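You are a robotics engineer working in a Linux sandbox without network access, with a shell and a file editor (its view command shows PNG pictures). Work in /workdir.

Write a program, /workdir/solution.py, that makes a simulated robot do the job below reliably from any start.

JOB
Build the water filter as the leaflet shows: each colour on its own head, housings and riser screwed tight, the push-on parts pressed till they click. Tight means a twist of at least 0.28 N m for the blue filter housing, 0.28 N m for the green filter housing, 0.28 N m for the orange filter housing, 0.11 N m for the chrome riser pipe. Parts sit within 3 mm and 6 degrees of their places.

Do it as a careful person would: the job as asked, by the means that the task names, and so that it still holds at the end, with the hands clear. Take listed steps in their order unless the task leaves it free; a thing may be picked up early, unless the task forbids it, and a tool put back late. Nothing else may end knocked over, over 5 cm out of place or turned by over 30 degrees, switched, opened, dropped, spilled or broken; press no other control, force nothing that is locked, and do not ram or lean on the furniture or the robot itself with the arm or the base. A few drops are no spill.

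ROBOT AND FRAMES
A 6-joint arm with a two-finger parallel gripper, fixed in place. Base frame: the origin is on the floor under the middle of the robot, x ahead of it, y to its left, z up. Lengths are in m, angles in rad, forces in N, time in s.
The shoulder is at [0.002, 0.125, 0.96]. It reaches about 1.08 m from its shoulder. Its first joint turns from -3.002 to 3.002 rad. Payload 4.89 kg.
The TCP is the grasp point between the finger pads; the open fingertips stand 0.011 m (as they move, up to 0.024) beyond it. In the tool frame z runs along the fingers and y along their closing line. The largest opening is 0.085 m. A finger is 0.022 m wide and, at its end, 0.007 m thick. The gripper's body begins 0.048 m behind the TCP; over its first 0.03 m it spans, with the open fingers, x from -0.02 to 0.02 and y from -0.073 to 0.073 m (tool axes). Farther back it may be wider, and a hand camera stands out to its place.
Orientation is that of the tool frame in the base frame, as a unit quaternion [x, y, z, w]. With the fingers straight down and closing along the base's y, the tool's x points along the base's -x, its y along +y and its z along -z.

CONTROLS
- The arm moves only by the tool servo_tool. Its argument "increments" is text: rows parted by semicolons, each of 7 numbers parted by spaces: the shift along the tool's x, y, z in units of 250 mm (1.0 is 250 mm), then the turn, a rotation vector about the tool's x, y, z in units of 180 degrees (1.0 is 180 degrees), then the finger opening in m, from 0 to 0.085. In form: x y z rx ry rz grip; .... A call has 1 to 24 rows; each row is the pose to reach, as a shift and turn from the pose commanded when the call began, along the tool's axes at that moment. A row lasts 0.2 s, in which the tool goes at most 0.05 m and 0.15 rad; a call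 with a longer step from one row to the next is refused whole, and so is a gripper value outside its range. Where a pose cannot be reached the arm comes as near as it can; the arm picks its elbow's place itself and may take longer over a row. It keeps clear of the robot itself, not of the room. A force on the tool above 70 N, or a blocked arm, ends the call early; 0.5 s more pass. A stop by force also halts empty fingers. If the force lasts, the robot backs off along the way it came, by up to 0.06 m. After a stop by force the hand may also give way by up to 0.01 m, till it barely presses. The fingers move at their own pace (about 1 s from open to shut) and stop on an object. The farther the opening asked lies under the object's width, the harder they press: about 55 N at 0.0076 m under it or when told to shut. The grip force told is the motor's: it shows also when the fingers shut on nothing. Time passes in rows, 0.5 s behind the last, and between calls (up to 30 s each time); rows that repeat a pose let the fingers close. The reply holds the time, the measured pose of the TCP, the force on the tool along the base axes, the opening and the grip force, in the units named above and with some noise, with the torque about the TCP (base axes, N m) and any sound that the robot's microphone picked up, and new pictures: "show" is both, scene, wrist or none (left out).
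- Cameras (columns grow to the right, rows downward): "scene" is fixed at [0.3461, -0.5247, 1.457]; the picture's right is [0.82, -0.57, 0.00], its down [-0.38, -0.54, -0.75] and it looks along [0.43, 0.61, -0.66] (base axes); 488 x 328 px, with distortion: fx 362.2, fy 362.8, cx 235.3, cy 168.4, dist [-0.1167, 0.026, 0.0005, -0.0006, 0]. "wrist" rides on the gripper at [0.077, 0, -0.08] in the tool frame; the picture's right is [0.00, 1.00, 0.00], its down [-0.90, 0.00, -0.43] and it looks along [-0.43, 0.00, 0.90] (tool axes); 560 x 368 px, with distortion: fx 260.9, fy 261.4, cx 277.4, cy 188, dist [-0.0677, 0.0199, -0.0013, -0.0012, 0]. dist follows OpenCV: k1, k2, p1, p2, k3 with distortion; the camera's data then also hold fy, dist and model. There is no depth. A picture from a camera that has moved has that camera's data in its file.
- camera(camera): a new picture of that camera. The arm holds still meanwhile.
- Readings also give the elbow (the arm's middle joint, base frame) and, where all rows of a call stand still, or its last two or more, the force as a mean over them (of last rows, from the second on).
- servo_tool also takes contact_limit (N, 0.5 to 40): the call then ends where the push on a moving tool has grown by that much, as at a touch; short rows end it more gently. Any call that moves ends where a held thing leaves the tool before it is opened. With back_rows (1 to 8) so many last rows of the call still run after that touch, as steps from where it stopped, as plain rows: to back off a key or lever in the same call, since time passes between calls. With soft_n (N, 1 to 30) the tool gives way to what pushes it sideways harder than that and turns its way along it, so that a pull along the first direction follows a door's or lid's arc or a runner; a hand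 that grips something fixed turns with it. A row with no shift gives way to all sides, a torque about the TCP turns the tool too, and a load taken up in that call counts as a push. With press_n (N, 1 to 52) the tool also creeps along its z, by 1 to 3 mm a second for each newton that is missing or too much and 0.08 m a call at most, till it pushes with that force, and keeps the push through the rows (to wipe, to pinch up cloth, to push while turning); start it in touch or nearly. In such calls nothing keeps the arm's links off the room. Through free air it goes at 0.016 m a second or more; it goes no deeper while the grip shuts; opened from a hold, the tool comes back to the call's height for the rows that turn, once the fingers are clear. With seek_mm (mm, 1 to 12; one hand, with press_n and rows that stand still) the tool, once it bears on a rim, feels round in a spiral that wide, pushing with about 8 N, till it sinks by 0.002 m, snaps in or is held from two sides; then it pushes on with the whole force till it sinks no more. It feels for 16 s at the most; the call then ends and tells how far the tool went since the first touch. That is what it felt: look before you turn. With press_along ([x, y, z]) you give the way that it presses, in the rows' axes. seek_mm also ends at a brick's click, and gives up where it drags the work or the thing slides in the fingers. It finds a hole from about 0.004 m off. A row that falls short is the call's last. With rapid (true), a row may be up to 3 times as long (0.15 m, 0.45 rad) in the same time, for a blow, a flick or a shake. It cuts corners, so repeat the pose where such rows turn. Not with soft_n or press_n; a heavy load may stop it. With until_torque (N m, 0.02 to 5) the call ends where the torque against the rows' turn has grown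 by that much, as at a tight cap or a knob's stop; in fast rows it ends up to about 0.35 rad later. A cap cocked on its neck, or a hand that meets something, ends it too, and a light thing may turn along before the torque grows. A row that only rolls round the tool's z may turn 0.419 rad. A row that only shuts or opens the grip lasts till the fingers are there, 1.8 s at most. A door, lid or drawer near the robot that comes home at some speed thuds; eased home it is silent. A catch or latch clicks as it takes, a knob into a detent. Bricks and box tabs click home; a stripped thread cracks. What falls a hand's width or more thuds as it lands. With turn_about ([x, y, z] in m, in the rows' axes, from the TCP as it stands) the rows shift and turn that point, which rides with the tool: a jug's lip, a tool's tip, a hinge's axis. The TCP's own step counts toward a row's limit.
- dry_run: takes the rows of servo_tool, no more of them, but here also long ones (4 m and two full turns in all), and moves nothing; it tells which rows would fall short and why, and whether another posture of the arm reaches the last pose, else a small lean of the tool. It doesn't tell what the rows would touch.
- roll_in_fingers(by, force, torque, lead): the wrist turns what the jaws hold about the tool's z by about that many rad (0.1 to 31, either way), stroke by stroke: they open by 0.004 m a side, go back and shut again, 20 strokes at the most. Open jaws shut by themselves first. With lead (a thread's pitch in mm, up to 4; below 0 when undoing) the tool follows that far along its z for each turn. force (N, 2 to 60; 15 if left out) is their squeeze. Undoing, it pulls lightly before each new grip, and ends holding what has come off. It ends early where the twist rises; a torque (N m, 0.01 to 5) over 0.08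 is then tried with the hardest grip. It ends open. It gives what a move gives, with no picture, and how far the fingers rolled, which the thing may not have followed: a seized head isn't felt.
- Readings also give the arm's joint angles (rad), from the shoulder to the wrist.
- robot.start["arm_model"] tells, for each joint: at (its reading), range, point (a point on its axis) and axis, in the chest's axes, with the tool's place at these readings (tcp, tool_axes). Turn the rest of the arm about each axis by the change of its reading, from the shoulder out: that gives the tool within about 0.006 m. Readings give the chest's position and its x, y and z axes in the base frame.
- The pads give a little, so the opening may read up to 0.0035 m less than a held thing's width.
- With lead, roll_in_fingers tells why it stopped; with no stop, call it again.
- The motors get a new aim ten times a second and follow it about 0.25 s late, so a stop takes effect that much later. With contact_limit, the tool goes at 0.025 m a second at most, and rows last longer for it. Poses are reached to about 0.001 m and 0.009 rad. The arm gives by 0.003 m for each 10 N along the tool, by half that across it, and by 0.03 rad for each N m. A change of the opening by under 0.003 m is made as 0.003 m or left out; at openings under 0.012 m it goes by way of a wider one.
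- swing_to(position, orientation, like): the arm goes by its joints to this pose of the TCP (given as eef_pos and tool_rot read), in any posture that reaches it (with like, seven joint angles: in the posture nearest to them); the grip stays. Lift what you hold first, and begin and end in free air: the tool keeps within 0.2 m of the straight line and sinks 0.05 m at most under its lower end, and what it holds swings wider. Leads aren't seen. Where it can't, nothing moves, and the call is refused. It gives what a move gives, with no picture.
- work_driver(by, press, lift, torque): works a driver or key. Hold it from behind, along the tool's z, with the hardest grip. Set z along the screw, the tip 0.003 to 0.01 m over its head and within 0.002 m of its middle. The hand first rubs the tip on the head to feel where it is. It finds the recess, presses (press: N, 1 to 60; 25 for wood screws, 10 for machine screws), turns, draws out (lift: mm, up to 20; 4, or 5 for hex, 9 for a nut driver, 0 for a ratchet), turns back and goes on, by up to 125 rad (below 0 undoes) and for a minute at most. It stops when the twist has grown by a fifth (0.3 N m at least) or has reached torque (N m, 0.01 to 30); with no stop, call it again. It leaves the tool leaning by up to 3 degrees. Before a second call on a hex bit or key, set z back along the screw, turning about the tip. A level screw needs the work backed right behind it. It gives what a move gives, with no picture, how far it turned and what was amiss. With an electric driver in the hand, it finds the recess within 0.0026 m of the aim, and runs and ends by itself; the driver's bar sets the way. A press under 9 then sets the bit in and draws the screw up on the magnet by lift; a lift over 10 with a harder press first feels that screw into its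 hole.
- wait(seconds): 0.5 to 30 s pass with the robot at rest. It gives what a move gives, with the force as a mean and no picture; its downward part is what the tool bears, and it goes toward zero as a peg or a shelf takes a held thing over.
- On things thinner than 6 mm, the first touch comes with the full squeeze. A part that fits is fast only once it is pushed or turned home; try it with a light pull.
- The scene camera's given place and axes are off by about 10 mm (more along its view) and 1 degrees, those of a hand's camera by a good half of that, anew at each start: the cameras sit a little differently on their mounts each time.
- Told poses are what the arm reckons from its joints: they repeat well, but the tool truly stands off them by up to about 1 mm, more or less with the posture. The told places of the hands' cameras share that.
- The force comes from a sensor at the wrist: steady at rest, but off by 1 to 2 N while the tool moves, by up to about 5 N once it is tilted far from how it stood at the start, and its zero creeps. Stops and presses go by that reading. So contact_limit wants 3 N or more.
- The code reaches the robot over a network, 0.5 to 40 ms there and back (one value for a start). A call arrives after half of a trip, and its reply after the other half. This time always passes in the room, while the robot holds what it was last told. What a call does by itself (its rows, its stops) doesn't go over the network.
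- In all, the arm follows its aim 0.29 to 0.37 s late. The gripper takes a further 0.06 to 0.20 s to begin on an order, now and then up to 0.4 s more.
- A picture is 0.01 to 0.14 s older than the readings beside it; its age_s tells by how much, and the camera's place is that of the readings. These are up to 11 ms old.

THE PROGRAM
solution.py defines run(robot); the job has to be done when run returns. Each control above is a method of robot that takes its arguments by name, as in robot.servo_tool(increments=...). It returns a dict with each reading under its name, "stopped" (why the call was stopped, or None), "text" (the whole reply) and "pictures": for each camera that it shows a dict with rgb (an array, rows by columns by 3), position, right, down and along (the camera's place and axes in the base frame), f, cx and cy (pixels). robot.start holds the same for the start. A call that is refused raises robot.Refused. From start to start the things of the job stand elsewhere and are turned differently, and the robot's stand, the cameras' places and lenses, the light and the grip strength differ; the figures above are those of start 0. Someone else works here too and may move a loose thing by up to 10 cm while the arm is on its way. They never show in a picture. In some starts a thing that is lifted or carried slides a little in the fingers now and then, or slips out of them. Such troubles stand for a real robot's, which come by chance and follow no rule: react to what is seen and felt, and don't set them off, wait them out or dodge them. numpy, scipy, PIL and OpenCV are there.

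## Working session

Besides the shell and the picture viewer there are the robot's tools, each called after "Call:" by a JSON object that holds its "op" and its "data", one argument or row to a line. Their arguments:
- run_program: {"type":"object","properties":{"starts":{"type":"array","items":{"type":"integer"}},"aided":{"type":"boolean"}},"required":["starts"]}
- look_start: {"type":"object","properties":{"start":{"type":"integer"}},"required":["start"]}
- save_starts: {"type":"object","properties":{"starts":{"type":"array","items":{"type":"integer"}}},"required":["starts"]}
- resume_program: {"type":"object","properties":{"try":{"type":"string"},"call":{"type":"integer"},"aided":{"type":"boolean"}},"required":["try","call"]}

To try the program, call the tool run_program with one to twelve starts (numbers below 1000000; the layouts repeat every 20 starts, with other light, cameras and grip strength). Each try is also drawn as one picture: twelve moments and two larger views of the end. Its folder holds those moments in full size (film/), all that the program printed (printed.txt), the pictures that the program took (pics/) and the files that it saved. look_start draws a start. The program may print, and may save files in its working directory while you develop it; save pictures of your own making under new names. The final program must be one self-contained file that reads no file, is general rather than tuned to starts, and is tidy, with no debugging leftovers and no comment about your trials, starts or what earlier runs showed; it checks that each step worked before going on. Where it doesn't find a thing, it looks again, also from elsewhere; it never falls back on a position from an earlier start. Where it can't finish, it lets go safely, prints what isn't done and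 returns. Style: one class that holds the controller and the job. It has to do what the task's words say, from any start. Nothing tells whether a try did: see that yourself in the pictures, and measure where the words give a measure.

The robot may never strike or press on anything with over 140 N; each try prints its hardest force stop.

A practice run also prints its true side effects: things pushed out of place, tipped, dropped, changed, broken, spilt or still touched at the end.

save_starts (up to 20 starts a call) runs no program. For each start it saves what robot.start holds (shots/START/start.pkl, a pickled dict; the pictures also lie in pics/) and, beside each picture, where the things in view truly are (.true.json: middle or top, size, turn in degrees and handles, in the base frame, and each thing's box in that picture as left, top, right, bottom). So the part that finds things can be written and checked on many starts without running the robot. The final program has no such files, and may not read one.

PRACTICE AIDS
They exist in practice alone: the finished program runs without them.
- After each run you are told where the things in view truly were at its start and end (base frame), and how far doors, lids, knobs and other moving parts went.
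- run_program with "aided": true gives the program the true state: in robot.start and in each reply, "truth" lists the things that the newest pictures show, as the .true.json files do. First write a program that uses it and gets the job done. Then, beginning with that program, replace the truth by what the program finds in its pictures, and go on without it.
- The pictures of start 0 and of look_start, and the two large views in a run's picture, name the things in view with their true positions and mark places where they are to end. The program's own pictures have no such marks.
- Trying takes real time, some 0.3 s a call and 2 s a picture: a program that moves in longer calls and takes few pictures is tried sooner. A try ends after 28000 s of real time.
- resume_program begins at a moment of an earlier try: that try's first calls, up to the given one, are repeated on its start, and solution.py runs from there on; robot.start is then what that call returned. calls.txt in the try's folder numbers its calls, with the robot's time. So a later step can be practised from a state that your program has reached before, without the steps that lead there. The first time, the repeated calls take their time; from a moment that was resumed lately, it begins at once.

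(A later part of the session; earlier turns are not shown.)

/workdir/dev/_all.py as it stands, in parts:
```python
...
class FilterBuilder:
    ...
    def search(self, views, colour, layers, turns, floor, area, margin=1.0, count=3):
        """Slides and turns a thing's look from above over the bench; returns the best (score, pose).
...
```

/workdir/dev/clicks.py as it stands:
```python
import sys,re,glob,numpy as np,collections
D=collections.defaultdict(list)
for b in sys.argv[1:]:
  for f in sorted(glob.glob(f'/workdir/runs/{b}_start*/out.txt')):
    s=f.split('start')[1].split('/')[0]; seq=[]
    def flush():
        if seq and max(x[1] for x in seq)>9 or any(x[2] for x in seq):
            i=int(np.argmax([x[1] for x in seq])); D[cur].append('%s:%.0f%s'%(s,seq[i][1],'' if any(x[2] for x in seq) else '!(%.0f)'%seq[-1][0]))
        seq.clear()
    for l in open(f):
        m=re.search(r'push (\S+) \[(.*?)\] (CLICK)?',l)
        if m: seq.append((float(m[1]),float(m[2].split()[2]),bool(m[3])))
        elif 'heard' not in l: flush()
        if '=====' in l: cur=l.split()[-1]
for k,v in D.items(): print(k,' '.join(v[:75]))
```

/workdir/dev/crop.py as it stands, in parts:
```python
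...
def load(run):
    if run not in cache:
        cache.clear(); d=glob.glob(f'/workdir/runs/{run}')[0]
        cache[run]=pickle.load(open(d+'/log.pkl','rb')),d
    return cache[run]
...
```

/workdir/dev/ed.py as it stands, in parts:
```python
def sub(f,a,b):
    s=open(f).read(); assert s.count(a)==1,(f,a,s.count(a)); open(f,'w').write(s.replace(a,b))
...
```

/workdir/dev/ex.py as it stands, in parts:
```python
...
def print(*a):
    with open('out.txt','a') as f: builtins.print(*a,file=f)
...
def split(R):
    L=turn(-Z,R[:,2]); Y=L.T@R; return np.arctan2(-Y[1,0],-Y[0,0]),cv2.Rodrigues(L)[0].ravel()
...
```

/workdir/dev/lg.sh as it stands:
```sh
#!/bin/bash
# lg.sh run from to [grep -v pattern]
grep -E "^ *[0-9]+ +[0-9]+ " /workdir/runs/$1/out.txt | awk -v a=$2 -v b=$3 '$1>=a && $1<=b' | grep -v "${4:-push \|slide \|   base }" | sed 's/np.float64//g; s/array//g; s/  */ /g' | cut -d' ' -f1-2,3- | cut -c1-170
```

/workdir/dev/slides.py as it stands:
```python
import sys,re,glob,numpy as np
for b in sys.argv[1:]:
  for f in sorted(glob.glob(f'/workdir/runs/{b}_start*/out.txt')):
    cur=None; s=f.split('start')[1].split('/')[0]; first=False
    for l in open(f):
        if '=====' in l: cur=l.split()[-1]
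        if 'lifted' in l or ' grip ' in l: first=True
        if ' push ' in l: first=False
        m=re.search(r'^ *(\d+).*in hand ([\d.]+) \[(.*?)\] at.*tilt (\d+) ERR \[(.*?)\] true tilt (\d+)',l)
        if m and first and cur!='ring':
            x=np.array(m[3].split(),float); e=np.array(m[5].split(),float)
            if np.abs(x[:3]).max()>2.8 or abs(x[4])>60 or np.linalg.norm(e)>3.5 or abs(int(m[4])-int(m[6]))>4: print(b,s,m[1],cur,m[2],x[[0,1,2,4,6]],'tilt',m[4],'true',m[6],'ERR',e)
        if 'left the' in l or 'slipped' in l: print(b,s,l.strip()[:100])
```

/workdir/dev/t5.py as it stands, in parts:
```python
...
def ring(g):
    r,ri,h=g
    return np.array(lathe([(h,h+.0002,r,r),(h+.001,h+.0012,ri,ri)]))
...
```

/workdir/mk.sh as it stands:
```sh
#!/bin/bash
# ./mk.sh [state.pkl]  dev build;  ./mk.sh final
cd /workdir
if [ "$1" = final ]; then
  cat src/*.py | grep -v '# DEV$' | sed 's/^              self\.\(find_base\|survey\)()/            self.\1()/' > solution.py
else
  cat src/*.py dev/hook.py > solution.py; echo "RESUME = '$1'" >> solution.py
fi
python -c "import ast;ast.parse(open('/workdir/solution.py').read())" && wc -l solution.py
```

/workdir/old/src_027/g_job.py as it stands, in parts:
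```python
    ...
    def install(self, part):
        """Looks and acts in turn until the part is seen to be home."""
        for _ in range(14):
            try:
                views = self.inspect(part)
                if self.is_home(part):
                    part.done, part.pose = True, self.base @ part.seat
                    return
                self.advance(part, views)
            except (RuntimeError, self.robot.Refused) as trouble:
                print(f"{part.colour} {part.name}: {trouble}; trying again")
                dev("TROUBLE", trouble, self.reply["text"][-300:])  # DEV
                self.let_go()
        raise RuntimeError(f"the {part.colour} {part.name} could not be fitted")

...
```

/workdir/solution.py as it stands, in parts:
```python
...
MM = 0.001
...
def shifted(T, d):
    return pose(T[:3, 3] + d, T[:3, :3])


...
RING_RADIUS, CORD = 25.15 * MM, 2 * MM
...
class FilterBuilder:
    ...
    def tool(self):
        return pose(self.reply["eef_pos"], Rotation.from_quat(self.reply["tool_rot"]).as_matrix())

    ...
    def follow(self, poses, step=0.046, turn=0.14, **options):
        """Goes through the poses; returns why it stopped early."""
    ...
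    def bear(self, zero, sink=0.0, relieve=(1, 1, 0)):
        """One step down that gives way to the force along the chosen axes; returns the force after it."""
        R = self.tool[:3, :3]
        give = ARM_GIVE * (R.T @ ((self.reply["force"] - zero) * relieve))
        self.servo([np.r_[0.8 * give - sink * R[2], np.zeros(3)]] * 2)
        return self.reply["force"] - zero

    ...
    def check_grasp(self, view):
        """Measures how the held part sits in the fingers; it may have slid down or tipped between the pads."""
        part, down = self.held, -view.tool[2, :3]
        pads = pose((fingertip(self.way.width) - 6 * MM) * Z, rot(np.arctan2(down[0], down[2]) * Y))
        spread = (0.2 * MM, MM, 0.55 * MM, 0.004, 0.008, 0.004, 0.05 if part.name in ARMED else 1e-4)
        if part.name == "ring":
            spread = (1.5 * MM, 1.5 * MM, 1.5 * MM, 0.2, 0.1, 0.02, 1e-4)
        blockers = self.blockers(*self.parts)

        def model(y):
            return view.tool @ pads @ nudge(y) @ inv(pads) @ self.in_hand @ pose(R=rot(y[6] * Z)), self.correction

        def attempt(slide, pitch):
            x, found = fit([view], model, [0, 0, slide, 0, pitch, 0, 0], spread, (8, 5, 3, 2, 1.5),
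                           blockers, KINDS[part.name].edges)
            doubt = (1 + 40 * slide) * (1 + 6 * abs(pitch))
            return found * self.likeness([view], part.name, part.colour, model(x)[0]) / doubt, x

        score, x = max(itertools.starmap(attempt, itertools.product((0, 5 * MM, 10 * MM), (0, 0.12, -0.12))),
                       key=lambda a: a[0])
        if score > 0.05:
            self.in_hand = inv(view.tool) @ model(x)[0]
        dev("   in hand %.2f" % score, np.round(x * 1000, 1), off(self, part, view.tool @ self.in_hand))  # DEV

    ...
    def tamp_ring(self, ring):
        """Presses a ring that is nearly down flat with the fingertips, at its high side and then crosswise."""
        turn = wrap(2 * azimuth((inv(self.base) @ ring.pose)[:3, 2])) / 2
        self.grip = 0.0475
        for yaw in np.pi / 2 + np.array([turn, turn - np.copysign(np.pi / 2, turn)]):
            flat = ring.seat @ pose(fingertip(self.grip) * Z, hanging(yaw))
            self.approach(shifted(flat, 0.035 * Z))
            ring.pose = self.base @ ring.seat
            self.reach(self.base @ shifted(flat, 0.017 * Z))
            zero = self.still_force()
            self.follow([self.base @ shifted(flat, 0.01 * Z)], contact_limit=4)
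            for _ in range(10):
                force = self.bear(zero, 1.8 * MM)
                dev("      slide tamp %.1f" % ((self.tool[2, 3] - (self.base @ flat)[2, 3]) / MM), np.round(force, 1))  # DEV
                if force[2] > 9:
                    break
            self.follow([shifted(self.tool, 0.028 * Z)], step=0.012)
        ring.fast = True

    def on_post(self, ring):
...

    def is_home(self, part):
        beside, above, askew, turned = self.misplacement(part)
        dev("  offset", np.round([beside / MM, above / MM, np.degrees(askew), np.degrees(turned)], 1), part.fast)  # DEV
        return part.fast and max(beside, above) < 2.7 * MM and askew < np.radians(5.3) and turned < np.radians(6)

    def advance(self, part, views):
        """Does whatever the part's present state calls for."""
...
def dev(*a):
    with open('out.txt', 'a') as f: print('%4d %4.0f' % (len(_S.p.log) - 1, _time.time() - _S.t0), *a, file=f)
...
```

```bash
cd /workdir; python - <<'E'
import pickle
log=pickle.load(open('runs/029_start14/log.pkl','rb'))
for i,e in enumerate(log):
    if e[2].get('stopped') and 'force' in str(e[2].get('stopped')).lower():
        print(i,e[0],str(e[2]['stopped'])[:200], e[2]['force'])
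for i in (863,864,865):
    print(i,log[i][0],str(log[i][1])[:200]); print(log[i][2]['text'][:700]); print()
E
ls runs/029_start14; grep -n -i "force" runs/029_start14/printed.txt | head; sed -n 860,868p runs/029_start14/calls.txt | cut -c1-200
```

```text
135 servo_tool stopped in row 2: the force on the tool changed by as much as was asked; the commanded pose now lies on the row's line, as far along as the tool got [-0.3, 0.8, 2.2]
534 servo_tool stopped in row 2: the force on the tool changed by as much as was asked; the commanded pose now lies on the row's line, as far along as the tool got [-0.9, -1.1, 1.2]
676 servo_tool stopped in row 2: the force on the tool changed by as much as was asked; the commanded pose now lies on the row's line, as far along as the tool got [0.1, 0.0, 0.5]
732 servo_tool stopped in row 2: the force on the tool changed by as much as was asked; the commanded pose now lies on the row's line, as far along as the tool got [-1.7, -0.2, -1.4]
864 servo_tool stopped in row 2: the force on the tool passed its limit at 70 N (the readings are from after the stop); the commanded pose is now the measured one [0.4, 0.2, 2.5]
863 servo_tool {'increments': '0.000412 0.000279 0.007196 0.000000 0.000000 0.000000 0.000000; 0.000412 0.000279 0.007196 0.000000 0.000000 0.000000 0.000000'}
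clock: 1344.7
eef_pos: [0.712, 0.2007, 0.8827]
tool_rot: [-0.001, 1.0, -0.001, 0.002]
force: [-0.9, 0.7, 30.3]
moment: [0.0, 0.18, -0.01]
opening: 0.0
finger_force: 52.7
joint angles: [0.101, 0.567, 0.0, 1.522, 2.093, 1.573, 0.099]
elbow: [0.287, 0.0301, 1.3179]
joints allow a turn about the tool's z of: [2.967, -3.142]
chest position: [-0.0005, -0.0002, 0.96]
chest axes: [[1.0, 0.0, 0.0007], [0.0, 1.0, 0.0002], [-0.0007, -0.0002, 1.0]]

864 servo_tool {'increments': '0.000364 0.000279 0.007196 0.000000 0.000000 0.000000 0.000000; 0.000364 0.000279 0.007196 0.000000 0.000000 0.000000 0.000000'}
clock: 1345.7
eef_pos: [0.7121, 0.2004, 0.8788]
tool_rot: [-0.001, 1.0, 0.0, 0.001]
force: [0.4, 0.2, 2.5]
moment: [-0.03, -0.02, -0.02]
opening: 0.0
finger_force: 53.0
joint angles: [0.101, 0.571, 0.0, 1.527, 2.1, 1.573, 0.098]
elbow: [0.2879, 0.0301, 1.3183]
joints allow a turn about the tool's z of: [2.967, -3.142]
chest position: [-0.0001, -0.0001, 0.9599]
chest axes: [[1.0, 0.0, 0.0], [0.0, 1.0, 0.0], [0.0, 0.0, 1.0]]
heard: snap
stops so far: 1, the hardest at 70 N
stopped in row 2: the force on the tool passed its limit at 70 N (the readings are from after the stop); the commanded pose is now the measured one

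865 servo_tool {'increments': '0.006721 -0.000386 -0.040014 0.001271 0.001911 -0.000001 0.000000; 0.006641 -0.000387 -0.080013 0.001271 0.001911 -0.000001 0.000000; 0.006561 -0.000387 -0.120013 0.001271 0.001911 -0.
clock: 1347.2
eef_pos: [0.7107, 0.2006, 0.9085]
tool_rot: [-0.002, 1.0, -0.002, -0.003]
force: [-0.1, 0.1, 0.5]
moment: [-0.01, -0.03, -0.03]
opening: 0.0
finger_force: 51.3
joint angles: [0.101, 0.538, 0.0, 1.494, 2.025, 1.573, 0.099]
elbow: [0.2761, 0.029, 1.3251]
joints allow a turn about the tool's z of: [2.967, -3.142]
chest position: [-0.0001, -0.0001, 0.9599]
chest axes: [[1.0, 0.0, 0.0], [0.0, 1.0, 0.0], [0.0, 0.0, 1.0]]
stops so far: 1, the hardest at 70 N

calls.txt
film
film.png
log.pkl
out.txt
pics
printed.txt
solution.py
state0_65.pkl
state10_1071.pkl
state11_1142.pkl
state12_1221.pkl
state13_1276.pkl
state14_1324.pkl
state15_1378.pkl
state1_114.pkl
state2_209.pkl
state3_429.pkl
state4_548.pkl
state5_703.pkl
state6_788.pkl
state7_871.pkl
state8_918.pkl
state9_993.pkl
860 1341.6 s servo_tool
861 1342.6 s servo_tool
862 1343.7 s servo_tool
863 1344.7 s servo_tool
864 1345.7 s servo_tool
865 1347.2 s servo_tool
866 1351.8 s servo_tool
867 1351.8 s camera
868 1355.4 s servo_tool
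```

```bash
cd /workdir; python dev/clicks.py 029 028 | tail -40 | cut -c1-200; grep -E "offset|ERR" runs/029_start12/out.txt | sed 's/np.float64//g; s/array//g; s/  */ /g' | cut -c1-150 | tail -40
```

```text
knob 12:15 13:14 14:17 15:15 17:12 18:24 19:20 2:22 3:18 5:24 7:28 8:22 10:16 13:14 14:19 15:13 16:18 17:13 18:23 19:18 2:25 5:26 8:22 9:23
elbow 12:38 13:45 14:25 15:41 17:27 18:27 19:22 2:34 3:29 5:27 7:38 8:32 10:28 16:37!(-5) 16:39 19:9!(2) 19:21 9:24
cartridge 13:16 13:25 13:13 14:23 14:31!(4) 14:30 14:18 15:21 15:29 15:25 17:15 17:27 17:16 18:29 18:29 18:22 19:27 19:27 19:27 2:20 2:20 2:25 3:15 3:20 3:30 5:31!(4) 5:29 5:20 5:18 7:22 7:31!(4) 7:28
housing 13:10!(7) 13:10!(6) 17:11!(7) 18:10!(7) 19:10!(6) 19:9!(7) 2:10!(6) 7:11!(7) 7:9!(7) 8:10!(7) 10:9!(6) 10:11!(6) 16:11!(6) 16:11!(6) 9:10!(6)
cap 13:27 13:14 13:23 14:26 14:19 14:24 15:19 15:16 15:11 17:18 17:14 17:26 18:21 18:30 18:12 19:22 19:19 19:26 2:19 2:15 2:12 3:18 3:17 3:17 5:27 5:23 5:16 7:26 7:27 7:19 8:23 8:21 8:20 10:17 10:23 1
spout 13:13 14:23 15:20 17:26 18:21 19:9!(2) 19:27 2:16 3:20 5:23 7:20 8:26 10:26 16:18 9:26
riser 14:9!(6) 18:9!(6) 10:9!(4)
 441 891 seen ring [0.99 0.98 0. ] at [686 -84 751] tilt 1 ERR [1.9 0.1 0.9] true tilt 0 yaw -91.0
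 441 891 offset [281.5 -13.3 0.7 0. ] False
 462 926 seen ring [0.96 0.96 0. ] at [678 -84 750] tilt 24 ERR [ 1.9 -0.2 -0.1] true tilt 24 yaw -90.0
 462 926 offset [285.7 -14.2 23.6 0. ] False
 481 961 in hand 0.95 [-1.4 -0.5 -0.7 21.4 16.4 -6.8 0. ] at [844 149 799] tilt 1 ERR [ 1.3 -0.1 0.5] true tilt 1 yaw -15.0
 497 991 seen ring [1.28 1.27 1.26 1.24 1.24] at [842 149 772] tilt 14 ERR [ 1.3 0.1 -0. ] true tilt 16 yaw -15.0
 497 991 offset [ 0.6 7.7 13.9 0. ] False
 530 1061 seen ring [1.24 1.23 1.23 1.22 1.2 ] at [842 150 771] tilt 9 ERR [0.5 0.1 0.3] true tilt 12 yaw -14.0
 530 1061 offset [0.3 7. 8.6 0. ] False
 558 1125 seen ring [1.18 1.17 1.14 1.14 1.09] at [843 150 767] tilt 4 ERR [ 0.8 0.3 -0.1] true tilt 6 yaw -14.0
 558 1125 offset [0.6 2.6 3.7 0. ] False
 595 1175 seen ring [1.13 1.13 1.1 1.09 1.08] at [843 150 767] tilt 3 ERR [ 0.9 -0.7 2.3] true tilt 1 yaw -14.0
 595 1175 offset [0.5 3.1 2.7 0. ] True
 633 1235 seen ring [1.18 1.18 1.14 1.14 1.11] at [843 150 767] tilt 3 ERR [ 0.9 -0.6 1.8] true tilt 1 yaw -14.0
 633 1235 offset [0.5 2.6 2.5 0. ] True
 639 1246 seen ring [0.99 0.99 0. ] at [ 684 -236 751] tilt 0 ERR [2. 0. 0.9] true tilt 0 yaw -91.0
 639 1246 offset [335.5 -13.3 0.5 0. ] False
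 660 1283 seen ring [0.96 0.96 0. ] at [ 676 -236 750] tilt 24 ERR [ 1.5 -0.2 1.1] true tilt 24 yaw -90.0
 660 1283 offset [338.9 -14. 23.8 0. ] False
 680 1321 in hand 0.94 [-0.9 -0.2 -0.4 25.3 28.8 -5. 0. ] at [823 70 800] tilt 2 ERR [ 0.9 -0.1 1.8] true tilt 2 yaw -15.0
 696 1352 seen ring [1.25 1.24 1.22 1.22 1.21] at [822 69 775] tilt 13 ERR [ 1.1 -0.9 1.8] true tilt 13 yaw -15.0
 696 1352 offset [ 0.2 10.5 12.8 0. ] False
 728 1412 seen ring [1.19 1.19 1.15 1.15 1.1 ] at [822 70 768] tilt 3 ERR [ 1.2 -0.3 0.7] true tilt 4 yaw -16.0
 728 1412 offset [0.2 3.4 3.4 0. ] False
 764 1454 seen ring [1.2 1.19 1.16 1.15 1.11] at [822 69 768] tilt 2 ERR [ 1.2 -0.5 2.5] true tilt 1 yaw -16.0
 764 1454 offset [0.3 3.3 2.5 0. ] True
 800 1495 seen ring [1.15 1.15 1.12 1.11 1.08] at [822 69 768] tilt 3 ERR [ 1.2 -0.6 2.7] true tilt 0 yaw -16.0
 800 1495 offset [0.3 3.5 2.9 0. ] True
 836 1541 seen ring [1.16 1.15 1.12 1.11 1.08] at [822 70 768] tilt 2 ERR [ 1.2 -0.4 3.1] true tilt 1 yaw -16.0
 836 1541 offset [0.3 3.8 1.6 0. ] True
 872 1589 seen ring [1.23 1.23 1.21 1.2 1.15] at [822 70 767] tilt 1 ERR [ 1.3 -0.4 2.2] true tilt 0 yaw -16.0
 872 1589 offset [0.2 2.9 1.3 0. ] True
 908 1633 seen ring [1.2 1.19 1.17 1.17 1.11] at [822 70 767] tilt 3 ERR [ 1.3 -0.4 2.4] true tilt 0 yaw -16.0
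 908 1633 offset [0.2 3.1 2.7 0. ] True
 941 1675 seen ring [1.21 1.21 1.17 1.16 1.12] at [822 70 767] tilt 2 ERR [ 1.3 -0.3 2.4] true tilt 0 yaw -16.0
 941 1675 offset [0.3 3.1 2.2 0. ] True
 977 1720 seen ring [1.17 1.17 1.14 1.13 1.09] at [822 70 768] tilt 2 ERR [ 1.3 -0.3 2.7] true tilt 0 yaw -16.0
 977 1720 offset [0.2 3.5 2. 0. ] True
1014 1770 seen ring [1.21 1.21 1.2 1.19 1.15] at [822 70 767] tilt 2 ERR [ 1.2 -0.3 2.4] true tilt 0 yaw -16.0
1014 1770 offset [0.2 3.1 2.4 0. ] True
```

```bash
cd /workdir; python - <<'E'
import re,glob
for f in sorted(glob.glob('runs/029_start*/out.txt'))+sorted(glob.glob('runs/028_start*/out.txt')):
    out=[];last=None;cur=[]
    L=open(f).read().split('\n')
    for i,l in enumerate(L):
        m=re.search(r'slide tamp (-?[\d.]+) \[(.*)\]',l)
        if m:
            fz=float(m.group(2).split()[2])
            if fz>9: cur.append('%s@%.0f'%(m.group(1),fz))
        if 'offset' in l and cur:
            o=re.search(r'\[(.*)\]',l).group(1).split()
            e=re.search(r'at \[.*?(\d+)\] tilt \d+ ERR \[(.*?)\] true tilt (\d+)',L[i-1])
            out.append('%s est %s/%s true z %.1f t%s'%(','.join(cur),o[1],o[2],int(e.group(1))-float(e.group(2).split()[2]),e.group(3)) if e else '?')
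            cur=[]
    print(f.split('/')[1],' | '.join(out)[:400])
E
```

```text
029_start12 3.4@10,3.3@12 est 2.4/2. true z 764.3 t0 | 3.5@11,3.7@12 est 3.1/2.7 true z 764.7 t1 | 3.8@9,3.5@11 est 2.6/2.5 true z 765.2 t1 | 4.8@9,4.6@11 est 3.3/2.5 true z 765.5 t1 | 4.3@10,4.5@10 est 3.5/2.9 true z 765.3 t0 | 4.4@10,4.3@10 est 3.8/1.6 true z 764.9 t1 | 4.2@10,4.4@12 est 2.9/1.3 true z 764.8 t0 | 4.1@12,4.3@10 est 3.1/2.7 true z 764.6 t0 | 4.3@10,4.3@10 est 3.1/2.2 true z 764.6 t0 | 4.3@10,
029_start13 2.3@11,2.3@11 est 1.8/3.3 true z 763.7 t0 | 2.8@10,2.6@11 est 2.2/2. true z 765.3 t0 | 2.6@12,2.5@10 est 2./1.9 true z 764.5 t0
029_start14 4.7@10,3.8@12 est 1.3/3.2 true z 764.9 t0 | 3.7@10,3.3@11 est 1.2/3.3 true z 763.9 t0 | 3.7@11,3.8@10 est 1.8/2. true z 764.3 t0
029_start15 3.6@9,3.5@10 est 0./3.9 true z 763.9 t0 | 3.9@12,3.8@10 est 0.4/2.1 true z 763.6 t0 | 6.2@11,5.6@10 est 2.5/3.7 true z 766.5 t0
029_start17 3.3@10,3.3@10 est 1.4/1.9 true z 763.9 t0 | 4.2@10,3.9@10 est 2.3/1.6 true z 764.9 t1 | 3.3@12,3.5@10 est 1.7/1.6 true z 764.5 t0
029_start18 4.4@10,4.2@11 est 2.8/3.8 true z 766.2 t0 | 4.3@10,4.5@10 est 2.5/2.4 true z 766.5 t0 | 4.1@10,3.3@10 est 2.1/2.7 true z 765.9 t0 | 2.7@10,2.7@10 est 1.9/0.7 true z 764.1 t0
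029_start19 4.0@11,3.0@13 est 1.9/2.9 true z 764.5 t2 | 3.1@11,3.1@10 est 1.3/2. true z 764.1 t0 | 4.4@10,4.3@10 est 2.7/1.4 true z 764.8 t1
029_start2 3.4@11,3.3@12 est 0.1/2.6 true z 763.7 t0 | 3.7@10 est 0.2/2.8 true z 764.6 t2 | 4.9@11,4.3@10 est 1.1/4.3 true z 764.6 t2
029_start3 3.0@11,2.9@12 est 1.1/1.8 true z 763.8 t0 | 2.8@12,2.9@10 est 1.4/3. true z 763.6 t0 | 2.6@12,2.8@10 est 1.4/3.2 true z 763.6 t0
029_start5 4.1@10,3.6@11 est 1.5/3.3 true z 765.3 t1 | 3.8@10,3.6@10 est 1.2/1.7 true z 763.7 t0 | 3.7@12,3.5@12 est 1./3.3 true z 763.8 t0
029_start7 3.1@11,3.4@9 est 1.2/1.5 true z 763.5 t0 | 3.4@11,3.2@13 est 0.7/2.1 true z 764.1 t0 | 3.0@14,3.0@11 est 0.5/2.3 true z 764.3 t0
029_start8 3.0@12,3.1@12 est 1.7/1.7 true z 764.1 t0 | 4.4@10,3.7@11 est 2.7/1.5 true z 765.1 t0 | 3.8@12,3.5@10 est 2.1/1.2 true z 764.6 t1
028_start10 3.8@10,3.7@10 est 1.1/3.2 true z 763.6 t0 | 3.3@12,3.4@9 est 1./2.6 true z 763.8 t0 | 3.4@12,3.5@10 est 1./3.2 true z 763.7 t0
028_start13 
028_start14 
028_start15 
028_start16 4.1@10,4.2@10 est 1.9/3.1 true z 765.0 t1 | 3.2@12,3.4@10 est 2.1/3.7 true z 763.8 t0 | 3.4@11,3.4@11 est 1.5/2.1 true z 764.3 t0
028_start17 
028_start18 
028_start19 4.5@12,4.4@9 est 2.6/2.4 true z 765.8 t1 | 3.1@10,3.0@12 est 1.4/2.3 true z 764.0 t0
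028_start2 
028_start5 
028_start8 
028_start9 4.2@9,3.8@10 est 2.5/2.3 true z 766.4 t4 | 4.3@12,3.5@11 est 2.9/3.4 true z 765.0 t2 | 3.3@11,3.2@12 est 2./1.8 true z 763.9 t0 | 3.4@12,3.2@12 est 2.2/3.1 true z 763.6 t1
```

```bash
cd /workdir; grep -n "slide tamp 6.2" runs/029_start15/out.txt; python - <<'E'
import re
L=open('/workdir/runs/029_start15/out.txt').read().split('\n')
i=[k for k,l in enumerate(L) if 'slide tamp 6.2' in l][0]
for l in L[i-22:i+20]: print(re.sub(r' +',' ',l)[:130])
print()
L=open('/workdir/runs/029_start18/out.txt').read().split('\n')
i=[k for k,l in enumerate(L) if 'slide tamp' in l][0]
for l in L[i-3:i+40]: print(re.sub(r' +',' ',l)[:130])
E
```

```text
206: 534 1094       slide tamp 6.2 [-2.4  0.8 10.6]
 484 996 in hand 0.76 [-0. 2.2 -0.5 2.3 -1.8 0. 0. ] at [830 -29 798] tilt 0 ERR [-0.2 1.7 -1.6] true tilt 1 yaw -178.0
 484 996 base [-0.3 0. -0.5] found 1.00 tint 0.38 24
 495 1015 base [ 0.6 -0.1 1.2] found 0.98 tint 0.84 49
 495 1017 seen ring [1.08 1.08 1.08 1.08 1.08] at [830 -31 774] tilt 7 ERR [-0.5 1.1 -1.4] true tilt 8 yaw -179.0
 495 1017 offset [ 0.3 10.6 6.9 0. ] False
 497 1020 base [ 0.5 -0. 0. ] found 1.00 tint 1.00 8
 505 1035 slide 9.7 [-0.5 1.1 3.7]
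 506 1038 slide 9.7 [-1.8 1.4 7.4]
 507 1040 slide 9.7 [-1.9 1.2 9.2]
 508 1043 slide 9.5 [-0.6 0.7 12.1]
 509 1045 slide 7.7 [-0.3 0.3 12.3]
 510 1048 slide 5.8 [-0.8 0.3 12.6]
 511 1050 slide 3.9 [-0.4 0.4 12.6]
 512 1052 slide 1.6 [-0.3 0.5 12.7]
 524 1075 base [-0.4 0.1 0. ] found 0.96 tint 0.82 48
 524 1076 seen ring [1.19 1.19 1.18 1.18 1.14] at [830 -31 766] tilt 1 ERR [0.3 0.9 0.4] true tilt 5 yaw -179.0
 524 1076 offset [0.1 3.3 1.4 0. ] False
 526 1081 base [-0.2 -0.4 -0.2] found 0.99 tint 0.51 24
 530 1086 slide tamp 8.6 [-0.1 -0.8 1.3]
 531 1088 slide tamp 8.2 [1.2 0.4 3.5]
 532 1090 slide tamp 6.5 [-0.7 0.4 4.5]
 533 1092 slide tamp 6.3 [-1.7 0.4 8.3]
 534 1094 slide tamp 6.2 [-2.4 0.8 10.6]
 537 1100 base [ 0. 0.5 -1.2] found 1.00 tint 1.00 16
 544 1106 slide tamp 8.0 [-0.1 0. 0.6]
 545 1108 slide tamp 7.2 [-0. 0.4 2.7]
 546 1110 slide tamp 6.4 [-0.7 0.6 5.2]
 547 1112 slide tamp 5.8 [-1.6 0.8 7.7]
 548 1114 slide tamp 5.6 [-2.5 0.8 10. ]
 555 1125 base [ 0.1 -0.4 0.9] found 0.97 tint 0.82 48
 555 1127 seen ring [1.22 1.22 1.21 1.18 1.14] at [830 -31 766] tilt 4 ERR [-0. 0.8 -0.5] true tilt 0 yaw -179.0
 555 1127 offset [0.2 2.5 3.7 0. ] True
 555 1127 ===== 5 blue cartridge
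 561 1139 seen cartridge [0.53 0.52 0. ] at [705 292 753] tilt 89 ERR [ 0.1 0.6 -1. ] true tilt 90 yaw -26.0
 563 1144 hole [0.15]
 563 1144 offset [232.4 -23.9 88.7 0. ] False
 563 1145 plan (np.float64(2.9), array([ 0.035 , -60. , 0.066 , -0.0055, 0.0077, 0.012 , 0. ]), True)
 565 1149 last look [0.57 0.63 0.76 0.75]
 575 1161 grip 0.0348 0.035 [-0.3 1.6 -1.1]
 576 1163 lifted [-0.3 0.6 -1.3]
 579 1175 in hand 0.34 [ 0.3 -0.1 1.1 3.9 4.1 -0.1 0. ] at [743 315 798] tilt 0 ERR [-1.3 0.1 -1.5] true tilt 1 yaw -141.0
 592 1200 seen cartridge [0.54 0.54 0. ] at [745 316 774] tilt 0 ERR [-0.2 0.6 -1.2] true tilt 0 yaw -141.0

 314 692 seen ring [1.17 1.17 1.15 1.15 1.13] at [780 182 769] tilt 6 ERR [-0.2 -1.3 0.1] true tilt 11 yaw -9.0
 314 692 offset [0.7 4.1 5.6 0. ] False
 316 698 base [ 0. -0. 0.3] found 0.97 tint 1.00 16
 323 704 slide tamp 8.4 [-0.3 0.2 1.6]
 324 706 slide tamp 8.3 [-0.9 -0.4 4.5]
 325 707 slide tamp 7.1 [-1.6 -0. 5.8]
 326 709 slide tamp 5.9 [-0.8 0.9 6. ]
 327 710 slide tamp 4.5 [-1.6 -0.5 8.3]
 328 712 slide tamp 4.4 [ 0.1 1.6 10.3]
 331 716 base [ 0.4 -0.1 0.6] found 0.98 tint 1.00 16
 336 719 slide tamp 8.2 [0.4 0. 0.4]
 337 720 slide tamp 6.2 [ 0.5 -0.3 -0.2]
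 338 722 slide tamp 4.7 [-0.1 0.9 1.7]
 339 723 slide tamp 4.5 [-0.5 0.2 4.3]
 340 724 slide tamp 4.4 [0.2 0.3 7.9]
 341 726 slide tamp 4.2 [-2. 0.1 10.6]
 348 734 base [-0.5 -0.3 -0.7] found 0.89 tint 1.00 48
 348 735 seen ring [1.16 1.16 1.14 1.12 1.08] at [780 182 768] tilt 4 ERR [-0.3 -1.3 1.8] true tilt 0 yaw -9.0
 348 735 offset [0.5 2.8 3.8 0. ] True
 350 737 base [0.2 0. 0. ] found 1.00 tint 1.00 8
 357 743 slide tamp 9.5 [1.1 0.6 0.9]
 358 744 slide tamp 6.9 [ 0.3 -0.2 -0.3]
 359 745 slide tamp 4.7 [-0.4 0. -0.3]
 360 746 slide tamp 4.6 [-0.2 0.1 1.9]
 361 747 slide tamp 4.4 [1.3 0. 5.4]
 362 749 slide tamp 4.3 [-2. 0. 10.2]
 365 753 base [0.1 0.2 1.3] found 0.98 tint 1.00 16
 372 758 slide tamp 8.4 [-0.1 0.3 0.2]
 373 759 slide tamp 6.3 [-0.1 0.1 0. ]
 374 759 slide tamp 5.3 [-0. -0.4 -0.2]
 375 760 slide tamp 4.7 [-1. -0.4 2.6]
 376 762 slide tamp 4.6 [-1.5 -0.3 6. ]
 377 763 slide tamp 4.5 [-3.3 -0.3 10.5]
 384 773 base [-0.2 -0.3 0.9] found 0.93 tint 1.00 46
 384 774 seen ring [1.21 1.2 1.18 1.14 1.1 ] at [779 182 768] tilt 2 ERR [ 0.3 -1.3 1.5] true tilt 0 yaw -9.0
 384 774 offset [0.5 2.5 2.4 0. ] True
 384 774 ===== 3 black ring
 390 787 seen ring [0.89 0.89 0. ] at [ 679 -207 751] tilt 1 ERR [-0.3 -2.2 1.2] true tilt 0 yaw -90.0
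 390 787 offset [318.4 -13.8 1.5 0. ] False
 408 826 seen ring [0.85 0.85 0. ] at [ 668 -209 750] tilt 24 ERR [-0.7 -1.5 0.4] true tilt 25 yaw -90.0
 408 826 offset [322.2 -14.4 23.9 0. ] False
 408 826 plan (np.float64(5.6), array([1.9156, 1. , 0. ]), False)
 410 830 last look [0.98 0.97 0.97 0.98]
```

```bash
cd /workdir; python - <<'E'
import pickle,glob
for f in sorted(glob.glob('runs/029_start*/log.pkl')):
    log=pickle.load(open(f,'rb'))
    T=[(i,e[2]['truth']) for i,e in enumerate(log) if e[2].get('truth')]
    base=[t for i,tr in T for t in tr if 'base' in t['name'] or 'manifold' in t['name']]
    hist={}
    for i,tr in T:
        for t in tr:
            if 'sealing' in t['name'] and 0.762<t['centre'][2]<0.768:
                k=(round(t['centre'][0],2),round(t['centre'][1],2))
                h=hist.setdefault(t['name'],[])
                z=round(t['centre'][2]*1000,1)
                if not h or h[-1][1]!=z: h.append((i,z))
    print(f.split('/')[1], base[-1]['centre'] if base else None, base[-1].get('size') if base else None)
    for k,h in hist.items(): print('   ',k,h[-7:])
E
```

```text
029_start12 [0.824, 0.145, 0.759] [0.31, 0.12, 0.059]
    black sealing ring [(1043, 765.0), (1044, 764.0), (1044, 765.0), (1045, 764.0), (1045, 765.0), (1046, 764.0), (1046, 765.0)]
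029_start13 [0.712, 0.136, 0.759] [0.31, 0.12, 0.059]
    black sealing ring [(597, 764.0), (597, 765.0), (598, 764.0), (598, 765.0), (599, 764.0), (599, 765.0), (600, 764.0)]
029_start14 [0.692, 0.19, 0.759] [0.31, 0.12, 0.059]
    black sealing ring [(678, 764.0), (679, 765.0), (679, 764.0), (680, 765.0), (680, 764.0), (681, 765.0), (681, 764.0)]
029_start15 [0.81, 0.041, 0.759] [0.31, 0.12, 0.059]
    black sealing ring [(1071, 764.0), (1072, 766.0), (1072, 764.0), (1073, 766.0), (1073, 764.0), (1074, 766.0), (1074, 764.0)]
029_start17 [0.765, 0.164, 0.759] [0.31, 0.12, 0.059]
    black sealing ring [(1029, 764.0), (1029, 765.0), (1030, 764.0), (1030, 765.0), (1031, 764.0), (1031, 765.0), (1032, 764.0)]
029_start18 [0.744, 0.096, 0.759] [0.31, 0.12, 0.059]
    black sealing ring [(1016, 764.0), (1017, 765.0), (1017, 764.0), (1018, 765.0), (1018, 764.0), (1019, 765.0), (1019, 764.0)]
029_start19 [0.699, 0.053, 0.759] [0.31, 0.12, 0.059]
    black sealing ring [(1158, 764.0), (1159, 765.0), (1159, 764.0), (1160, 765.0), (1160, 764.0), (1161, 765.0), (1161, 764.0)]
029_start2 [0.728, 0.25, 0.759] [0.31, 0.12, 0.059]
    black sealing ring [(1115, 764.0), (1116, 765.0), (1116, 764.0), (1117, 765.0), (1117, 764.0), (1118, 765.0), (1118, 764.0)]
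029_start3 [0.816, 0.208, 0.759] [0.31, 0.12, 0.059]
    black sealing ring [(536, 764.0), (536, 766.0), (537, 764.0), (537, 765.0), (538, 764.0), (538, 765.0), (539, 764.0)]
029_start5 [0.853, 0.05, 0.759] [0.31, 0.12, 0.059]
    black sealing ring [(448, 764.0), (448, 765.0), (449, 764.0), (546, 766.0), (546, 764.0), (547, 766.0), (547, 764.0)]
029_start7 [0.661, 0.257, 0.759] [0.31, 0.12, 0.059]
    black sealing ring [(443, 764.0), (593, 766.0), (593, 764.0), (594, 766.0), (594, 764.0), (595, 766.0), (595, 764.0)]
029_start8 [0.695, 0.051, 0.759] [0.31, 0.12, 0.059]
    black sealing ring [(1023, 764.0), (1024, 765.0), (1024, 764.0), (1025, 765.0), (1025, 764.0), (1026, 765.0), (1026, 764.0)]
```

```bash
cd /workdir; python - <<'E'
import re,glob,collections
R=collections.defaultdict(list)
for f in sorted(glob.glob('runs/029_start*/out.txt')):
    name=None
    for l in open(f):
        m=re.search(r'===== \d+ \w+ (\w+)',l)
        if m: name=m.group(1)
        if 'offset' in l and 'True' in l:
            R[name].append([float(v) for v in re.search(r'\[(.*)\]',l).group(1).split()])
import numpy as np
for k,v in R.items():
    v=np.array(v); print(k,len(v),'min',v.min(0),'max',v.max(0), np.sort(v[:,1])[-4:])
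E
python dev/slides.py 029 2>&1 | tail -14 | cut -c1-220; grep -h TROUBLE runs/029_start*/out.txt | cut -c1-110
```

```text
knob 12 min [ 0.4 -2.3  1.1  0. ] max [ 0.6 -1.1  1.8  0. ] [-1.4 -1.2 -1.2 -1.1]
elbow 12 min [ 0.1 -1.3  0.   0.5] max [0.5 0.5 0.7 2.4] [-0.   0.1  0.2  0.5]
ring 45 min [0.1 0.  0.7 0. ] max [0.7 3.8 4.3 0. ] [3.3 3.5 3.5 3.8]
cartridge 33 min [ 0.  -1.   0.1  0. ] max [0.5 1.2 0.9 0. ] [0.3 0.4 0.6 1.2]
riser 11 min [ 0.1 -0.7  0.   0. ] max [0.4 0.8 0.2 0. ] [0.  0.2 0.8 0.8]
housing 33 min [ 0.5 -0.5  0.2  0. ] max [2.2 0.6 1.3 0. ] [0.5 0.5 0.6 0.6]
cap 33 min [ 0.1 -1.1  0.   0. ] max [0.5 0.6 1.6 0. ] [0.3 0.4 0.4 0.6]
spout 11 min [ 0.1 -0.5  0.1  0.1] max [0.5 0.9 0.7 2.5] [0.4 0.7 0.7 0.9]
029 14 133 elbow 0.32 [-0.4  1.7 -2.5 -0.2 69.2] tilt 90 true 90 ERR [-1.1  2.5  2.2]
029 17 646 cartridge 0.10 [ -0.1   1.5   3.9 -13.5  -0. ] tilt 1 true 15 ERR [-12.5   3.4  -4. ]
029 17 784 cartridge 0.53 [ 0.2 -2.2  7.9  6.5 -0. ] tilt 0 true 1 ERR [-0.8 -2.1  0.7]
029 17 1300 spout 0.16 [  0.   -1.3   0.1  -5.2 -16.6] tilt 0 true 1 ERR [-1.  -3.9  1.1]
029 18 142 elbow 0.18 [ -0.    0.3   4.7  -3.  -45.1] tilt 0 true 0 ERR [ 1.3 -0.7 -3.8]
029 2 168  427 TROUBLE it slipped out of the fingers  1.323, -0.213]
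029 2 stopped in row 4: the held thing left the tool; the commanded pose is now the measured one
029 2 676 cartridge 0.38 [ 0.1 -0.2  3.6  7.6  0. ] tilt 1 true 1 ERR [ 0.5 -1.  -2.2]
029 2 860 riser 0.21 [-0.1 -0.3  9.7 -6.8  0. ] tilt 0 true 0 ERR [-1.3 -1.1 -1.4]
029 2 1300 3050 TROUBLE it slipped out of the fingers 75, 1.396, 0.035]
029 2 stopped in row 5: the held thing left the tool; the commanded pose is now the measured one
029 3 698 cartridge 0.47 [ 0.3  0.1 10.3  1.3  0. ] tilt 1 true 1 ERR [-1.6 -0.8 -0.8]
029 5 143 elbow 0.26 [-0.1 -0.1  4.2  5.1 46.9] tilt 90 true 91 ERR [ 0.9 -1.1 -3.8]
029 7 1239 cap 0.05 [-0.  -0.3  9.8  0.4  0. ] tilt 0 true 0 ERR [ -1.9  -0.4 -13.5]
1204 2808 TROUBLE it is no longer where it was 0.01]
 660 1325 TROUBLE it is no longer where it was  0.08, 0.03]
 168  427 TROUBLE it slipped out of the fingers  1.323, -0.213]
1300 3050 TROUBLE it slipped out of the fingers 75, 1.396, 0.035]
1252 2949 TROUBLE it is not in the fingers as it should be , 0.0]
 137  356 TROUBLE the fingers did not close on it as they should ing: 0.0
```

```bash
cd /workdir; dev/lg.sh 029_start7 1215 1310 "   base " | cut -c1-150; echo; dev/lg.sh 029_start8 112 175 | cut -c1-170
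```

```text
1219 2901 seen cap [0.56 0.56 0.55 0.55 0. ] at [684 350 878] tilt 0 ERR [-0.4 1.6 -1.1] true tilt 0 yaw -114.0
1219 2901 offset [ 0.2 -0.3 0.4 0. ] True
1219 2901 ===== 13 red cap
1225 2910 seen cap [0.54 0.53 0. ] at [637 -19 744] tilt 0 ERR [-0. 1.5 -0.5] true tilt 0 yaw 162.0
1225 2910 hole [0.13 0.11 0.14]
1225 2910 offset [ 288. -134.7 0.2 0. ] False
1225 2912 plan ((3.0), ([0.018, 0. , 0.008, 0. , 0.004, 0.012, 0. ]), False)
1227 2915 last look [0.83 0.88 0.79 0.75]
1234 2921 grip 0.018 0.018000000000000002 [-0.5 0.1 -0.3]
1235 2923 lifted [ 0.1 -0.3 -1.5]
1239 2932 in hand 0.05 [-0. -0.3 9.8 0.1 0.4 -0. 0. ] at [677 267 883] tilt 0 ERR [ -1.9 -0.4 -13.5] true tilt 0 yaw -146.0
1246 2942 push 5.1 [0.2 0.2 0.8] 
1247 2943 push 3.0 [-0. 0.4 0.4] 
1248 2944 push 1.1 [-0.5 0.2 0.9] 
1249 2945 push 0.3 [0.1 0.4 0.8] 
1250 2947 push -1.7 [-0.3 -0.2 1.6] 
1251 2948 push -3.6 [-0.7 0.1 0.8] 
1252 2949 push -5.8 [-0.6 -0.6 0.4] 
1252 2949 TROUBLE it is not in the fingers as it should be , 0.0]
1255 2957 in hand 0.15 [-0.1 1.3 -0.3 0. -0.1 -0. 0. ] at [638 -19 770] tilt 0 ERR [0.1 0.4 4.2] true tilt 0 yaw 162.0
1270 2978 seen cap [0.53 0.52 0. ] at [636 -18 743] tilt 1 ERR [-0.7 1.4 -0.8] true tilt 0 yaw 156.0
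1270 2978 hole [0.13 0.1 0.13]
1270 2978 offset [ 287.2 -135. 0.5 0. ] False
1270 2979 plan ((3.0), ([0.018, 0. , 0.008, 0. , 0.004, 0.012, 0. ]), False)
1272 2984 last look [0.85 0.88 0.8 0.73]
1282 2992 grip 0.0176 0.018000000000000002 [ 0.1 -0.2 0.7]
1283 2994 lifted [ 0.4 -0.4 0.1]
1290 3008 in hand 0.32 [ 0. 0.4 0.3 -0.2 -0.3 -0. -0. ] at [677 268 892] tilt 0 ERR [-1. 1.6 -0.2] true tilt 1 yaw -163.0
1297 3018 push 5.5 [0.1 0.2 1.3] 
1298 3021 push 3.3 [ 0.4 -0.2 0.8] 
1299 3025 push 1.5 [-0.4 -0.2 0.9] 
1300 3030 push 1.4 [-1.2 -0.4 5. ] 
1301 3034 push 1.4 [-1.8 -0.6 7. ] 
1302 3039 push 1.3 [-3. -0.8 11.2] 
1303 3044 push 1.3 [-1.6 -0.4 14.6] 
1304 3048 push 1.2 [-2.2 -0.5 18.7] 
1305 3053 push 1.2 [-2.5 -0.5 20.9] 
1306 3057 push 1.2 [-0.7 -0.6 24.4] 
1307 3061 ['heard: snap']
1307 3061 push 0.2 [-1.5 0.5 26.7] CLICK

 121 308 seen knob [0.71 0.71 0.71 0.71 0. ] at [655 19 772] tilt 1
 121 308 offset [ 0.4 -1.1 1.5 0. ] True
 121 308 ===== 1 grey elbow
 127 328 seen elbow [0.52 0.32 0. ] at [ 760 -363 746] tilt 105 ERR [-0.7 -0.6 1.4] true tilt 90 yaw -180.0
 127 329 offset [570. -10.8 104.9 147.5] False
 127 338 plan ((4.9), ([ 0.03 , 1. , -0.3 , -0.0015, 0.012 ]), True)
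 129 345 last look [0.9 0.84 0.89 0.95]
 137 356 grip 0.0 0.03 [-1.4 7.2 10.5]
 137 356 TROUBLE the fingers did not close on it as they should ing: 0.0
 145 373 seen elbow [0.55 0.26 0. ] at [ 763 -371 745] tilt 89 ERR [-0.3 -0.5 -0.1] true tilt 90 yaw 178.0
 145 373 offset [579.9 -17. 89.3 77.5] False
 145 374 plan ((3.5), ([ 0.03 , 1. , -0.3 , 0. , 0.012]), True)
 147 380 last look [0.92 0.74 0.94 0.93]
 155 398 grip 0.0304 0.03 [-0.2 1.1 3.8]
 156 404 lifted [-0. 0.5 -0.7]
 158 414 in hand 0.37 [ -0.1 0.7 -0.3 0.4 -1.5 -0.4 -24.7] at [577 -33 766] tilt 90 ERR [ 0.3 -1.2 1.6] true tilt 90 yaw 79.0
 171 442 seen elbow [0.55 0.54 0. ] at [579 -35 739] tilt 92 ERR [ 0.1 -0.1 0.6] true tilt 90 yaw -94.0
 171 442 offset [226.1 -22.1 91.8 13.6] False
 171 443 plan ((4.2), ([ 0.0345, 45. , 0.0225, 0.0055, 0.005 , 0.012 , 1.7208]), False)
 173 450 last look [0.89 0.89 0.91 0.94]
```

```bash
cd /workdir; cat dev/ed.py; python - <<'E'
import sys; sys.path.insert(0,'dev')
from ed import *
sub(J,'''        self.grip = 0.0475
        for yaw in''','''        self.grip, heights = 0.0475, []
        for yaw in''')
sub(J,'''            for _ in range(10):
                force = self.bear(zero, 1.8 * MM)
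                dev("      slide tamp''','''            for _ in range(14):
                force = self.bear(zero, 1.8 * MM)
                dev("      slide tamp''')
sub(J,'''                if force[2] > 9:
                    break
            self.follow([shifted(self.tool, 0.028 * Z)], step=0.012)
        ring.fast = True
''','''                if force[2] > 19:
                    break
            heights.append(self.tool[2, 3] - (self.base @ flat)[2, 3])
            self.follow([shifted(self.tool, 0.028 * Z)], step=0.012)
        ring.fast = max(heights) < 2 * CORD + 1.5 * MM
''')
sub(J,'''    def is_home(self, part):
        beside,''','''    def is_home(self, part):
        """Whether a part that was heard or felt to go home is also seen on its seat.

        A ring's height is felt better than it is seen.
        """
        beside,''')
sub(J,'''        return part.fast and max(beside, above) < 2.7 * MM and askew < np.radians(5.3) and turned < np.radians(6)
''','''        seated = beside < 3.5 * MM and above < (4.5 if part.name == "ring" else 2.7) * MM
        return part.fast and seated and max(askew, turned) < np.radians(5.5)
''')
sub(J,"if score > 0.05:","if score > 0.05 + 4 * abs(x[2]):")
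E
./mk.sh final && python -m pyflakes solution.py; awk 'length>120{print FILENAME": "FNR": "length}' solution.py; grep -n "dev(\|off(\|mark(\|DEV" solution.py; tail -22 solution.py; ./mk.sh
```

```text
def sub(f,a,b):
    s=open(f).read(); assert s.count(a)==1,(f,a,s.count(a)); open(f,'w').write(s.replace(a,b))
def between(f,a,b,new):
    s=open(f).read(); i=s.index(a); j=s.index(b,i+1); open(f,'w').write(s[:i]+new+s[j:])
A,B,C,D,F,P,J=['/workdir/src/%s.py'%n for n in 'a_head b_parts c_arm d_look e_find f_plan g_job'.split()]
1792 solution.py
solution.py: 1425: 121
solution.py: 1598: 121

    def withdraw(self):
        self.let_go()
        self.grip = 0.085
        self.travel(pose(self.base[:3, 3] - 0.2 * self.base[:3, 1] + 0.3 * Z, hanging(azimuth(self.base[:3, 1]))))

    def build(self):
        try:
            self.find_base()
            self.survey()
            for part in self.parts:
                self.install(part)
        except (RuntimeError, LookupError) as trouble:
            print(f"stopping: {trouble}")
        if self.base is not None:
            self.withdraw()
        undone = [f"{p.colour} {p.name}" for p in self.parts if not p.done]
        print("not done: " + ", ".join(undone) if undone else "the filter is built")


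def run(robot):
    FilterBuilder(robot).build()
1865 solution.py
python3.13: No module named pyflakes
```

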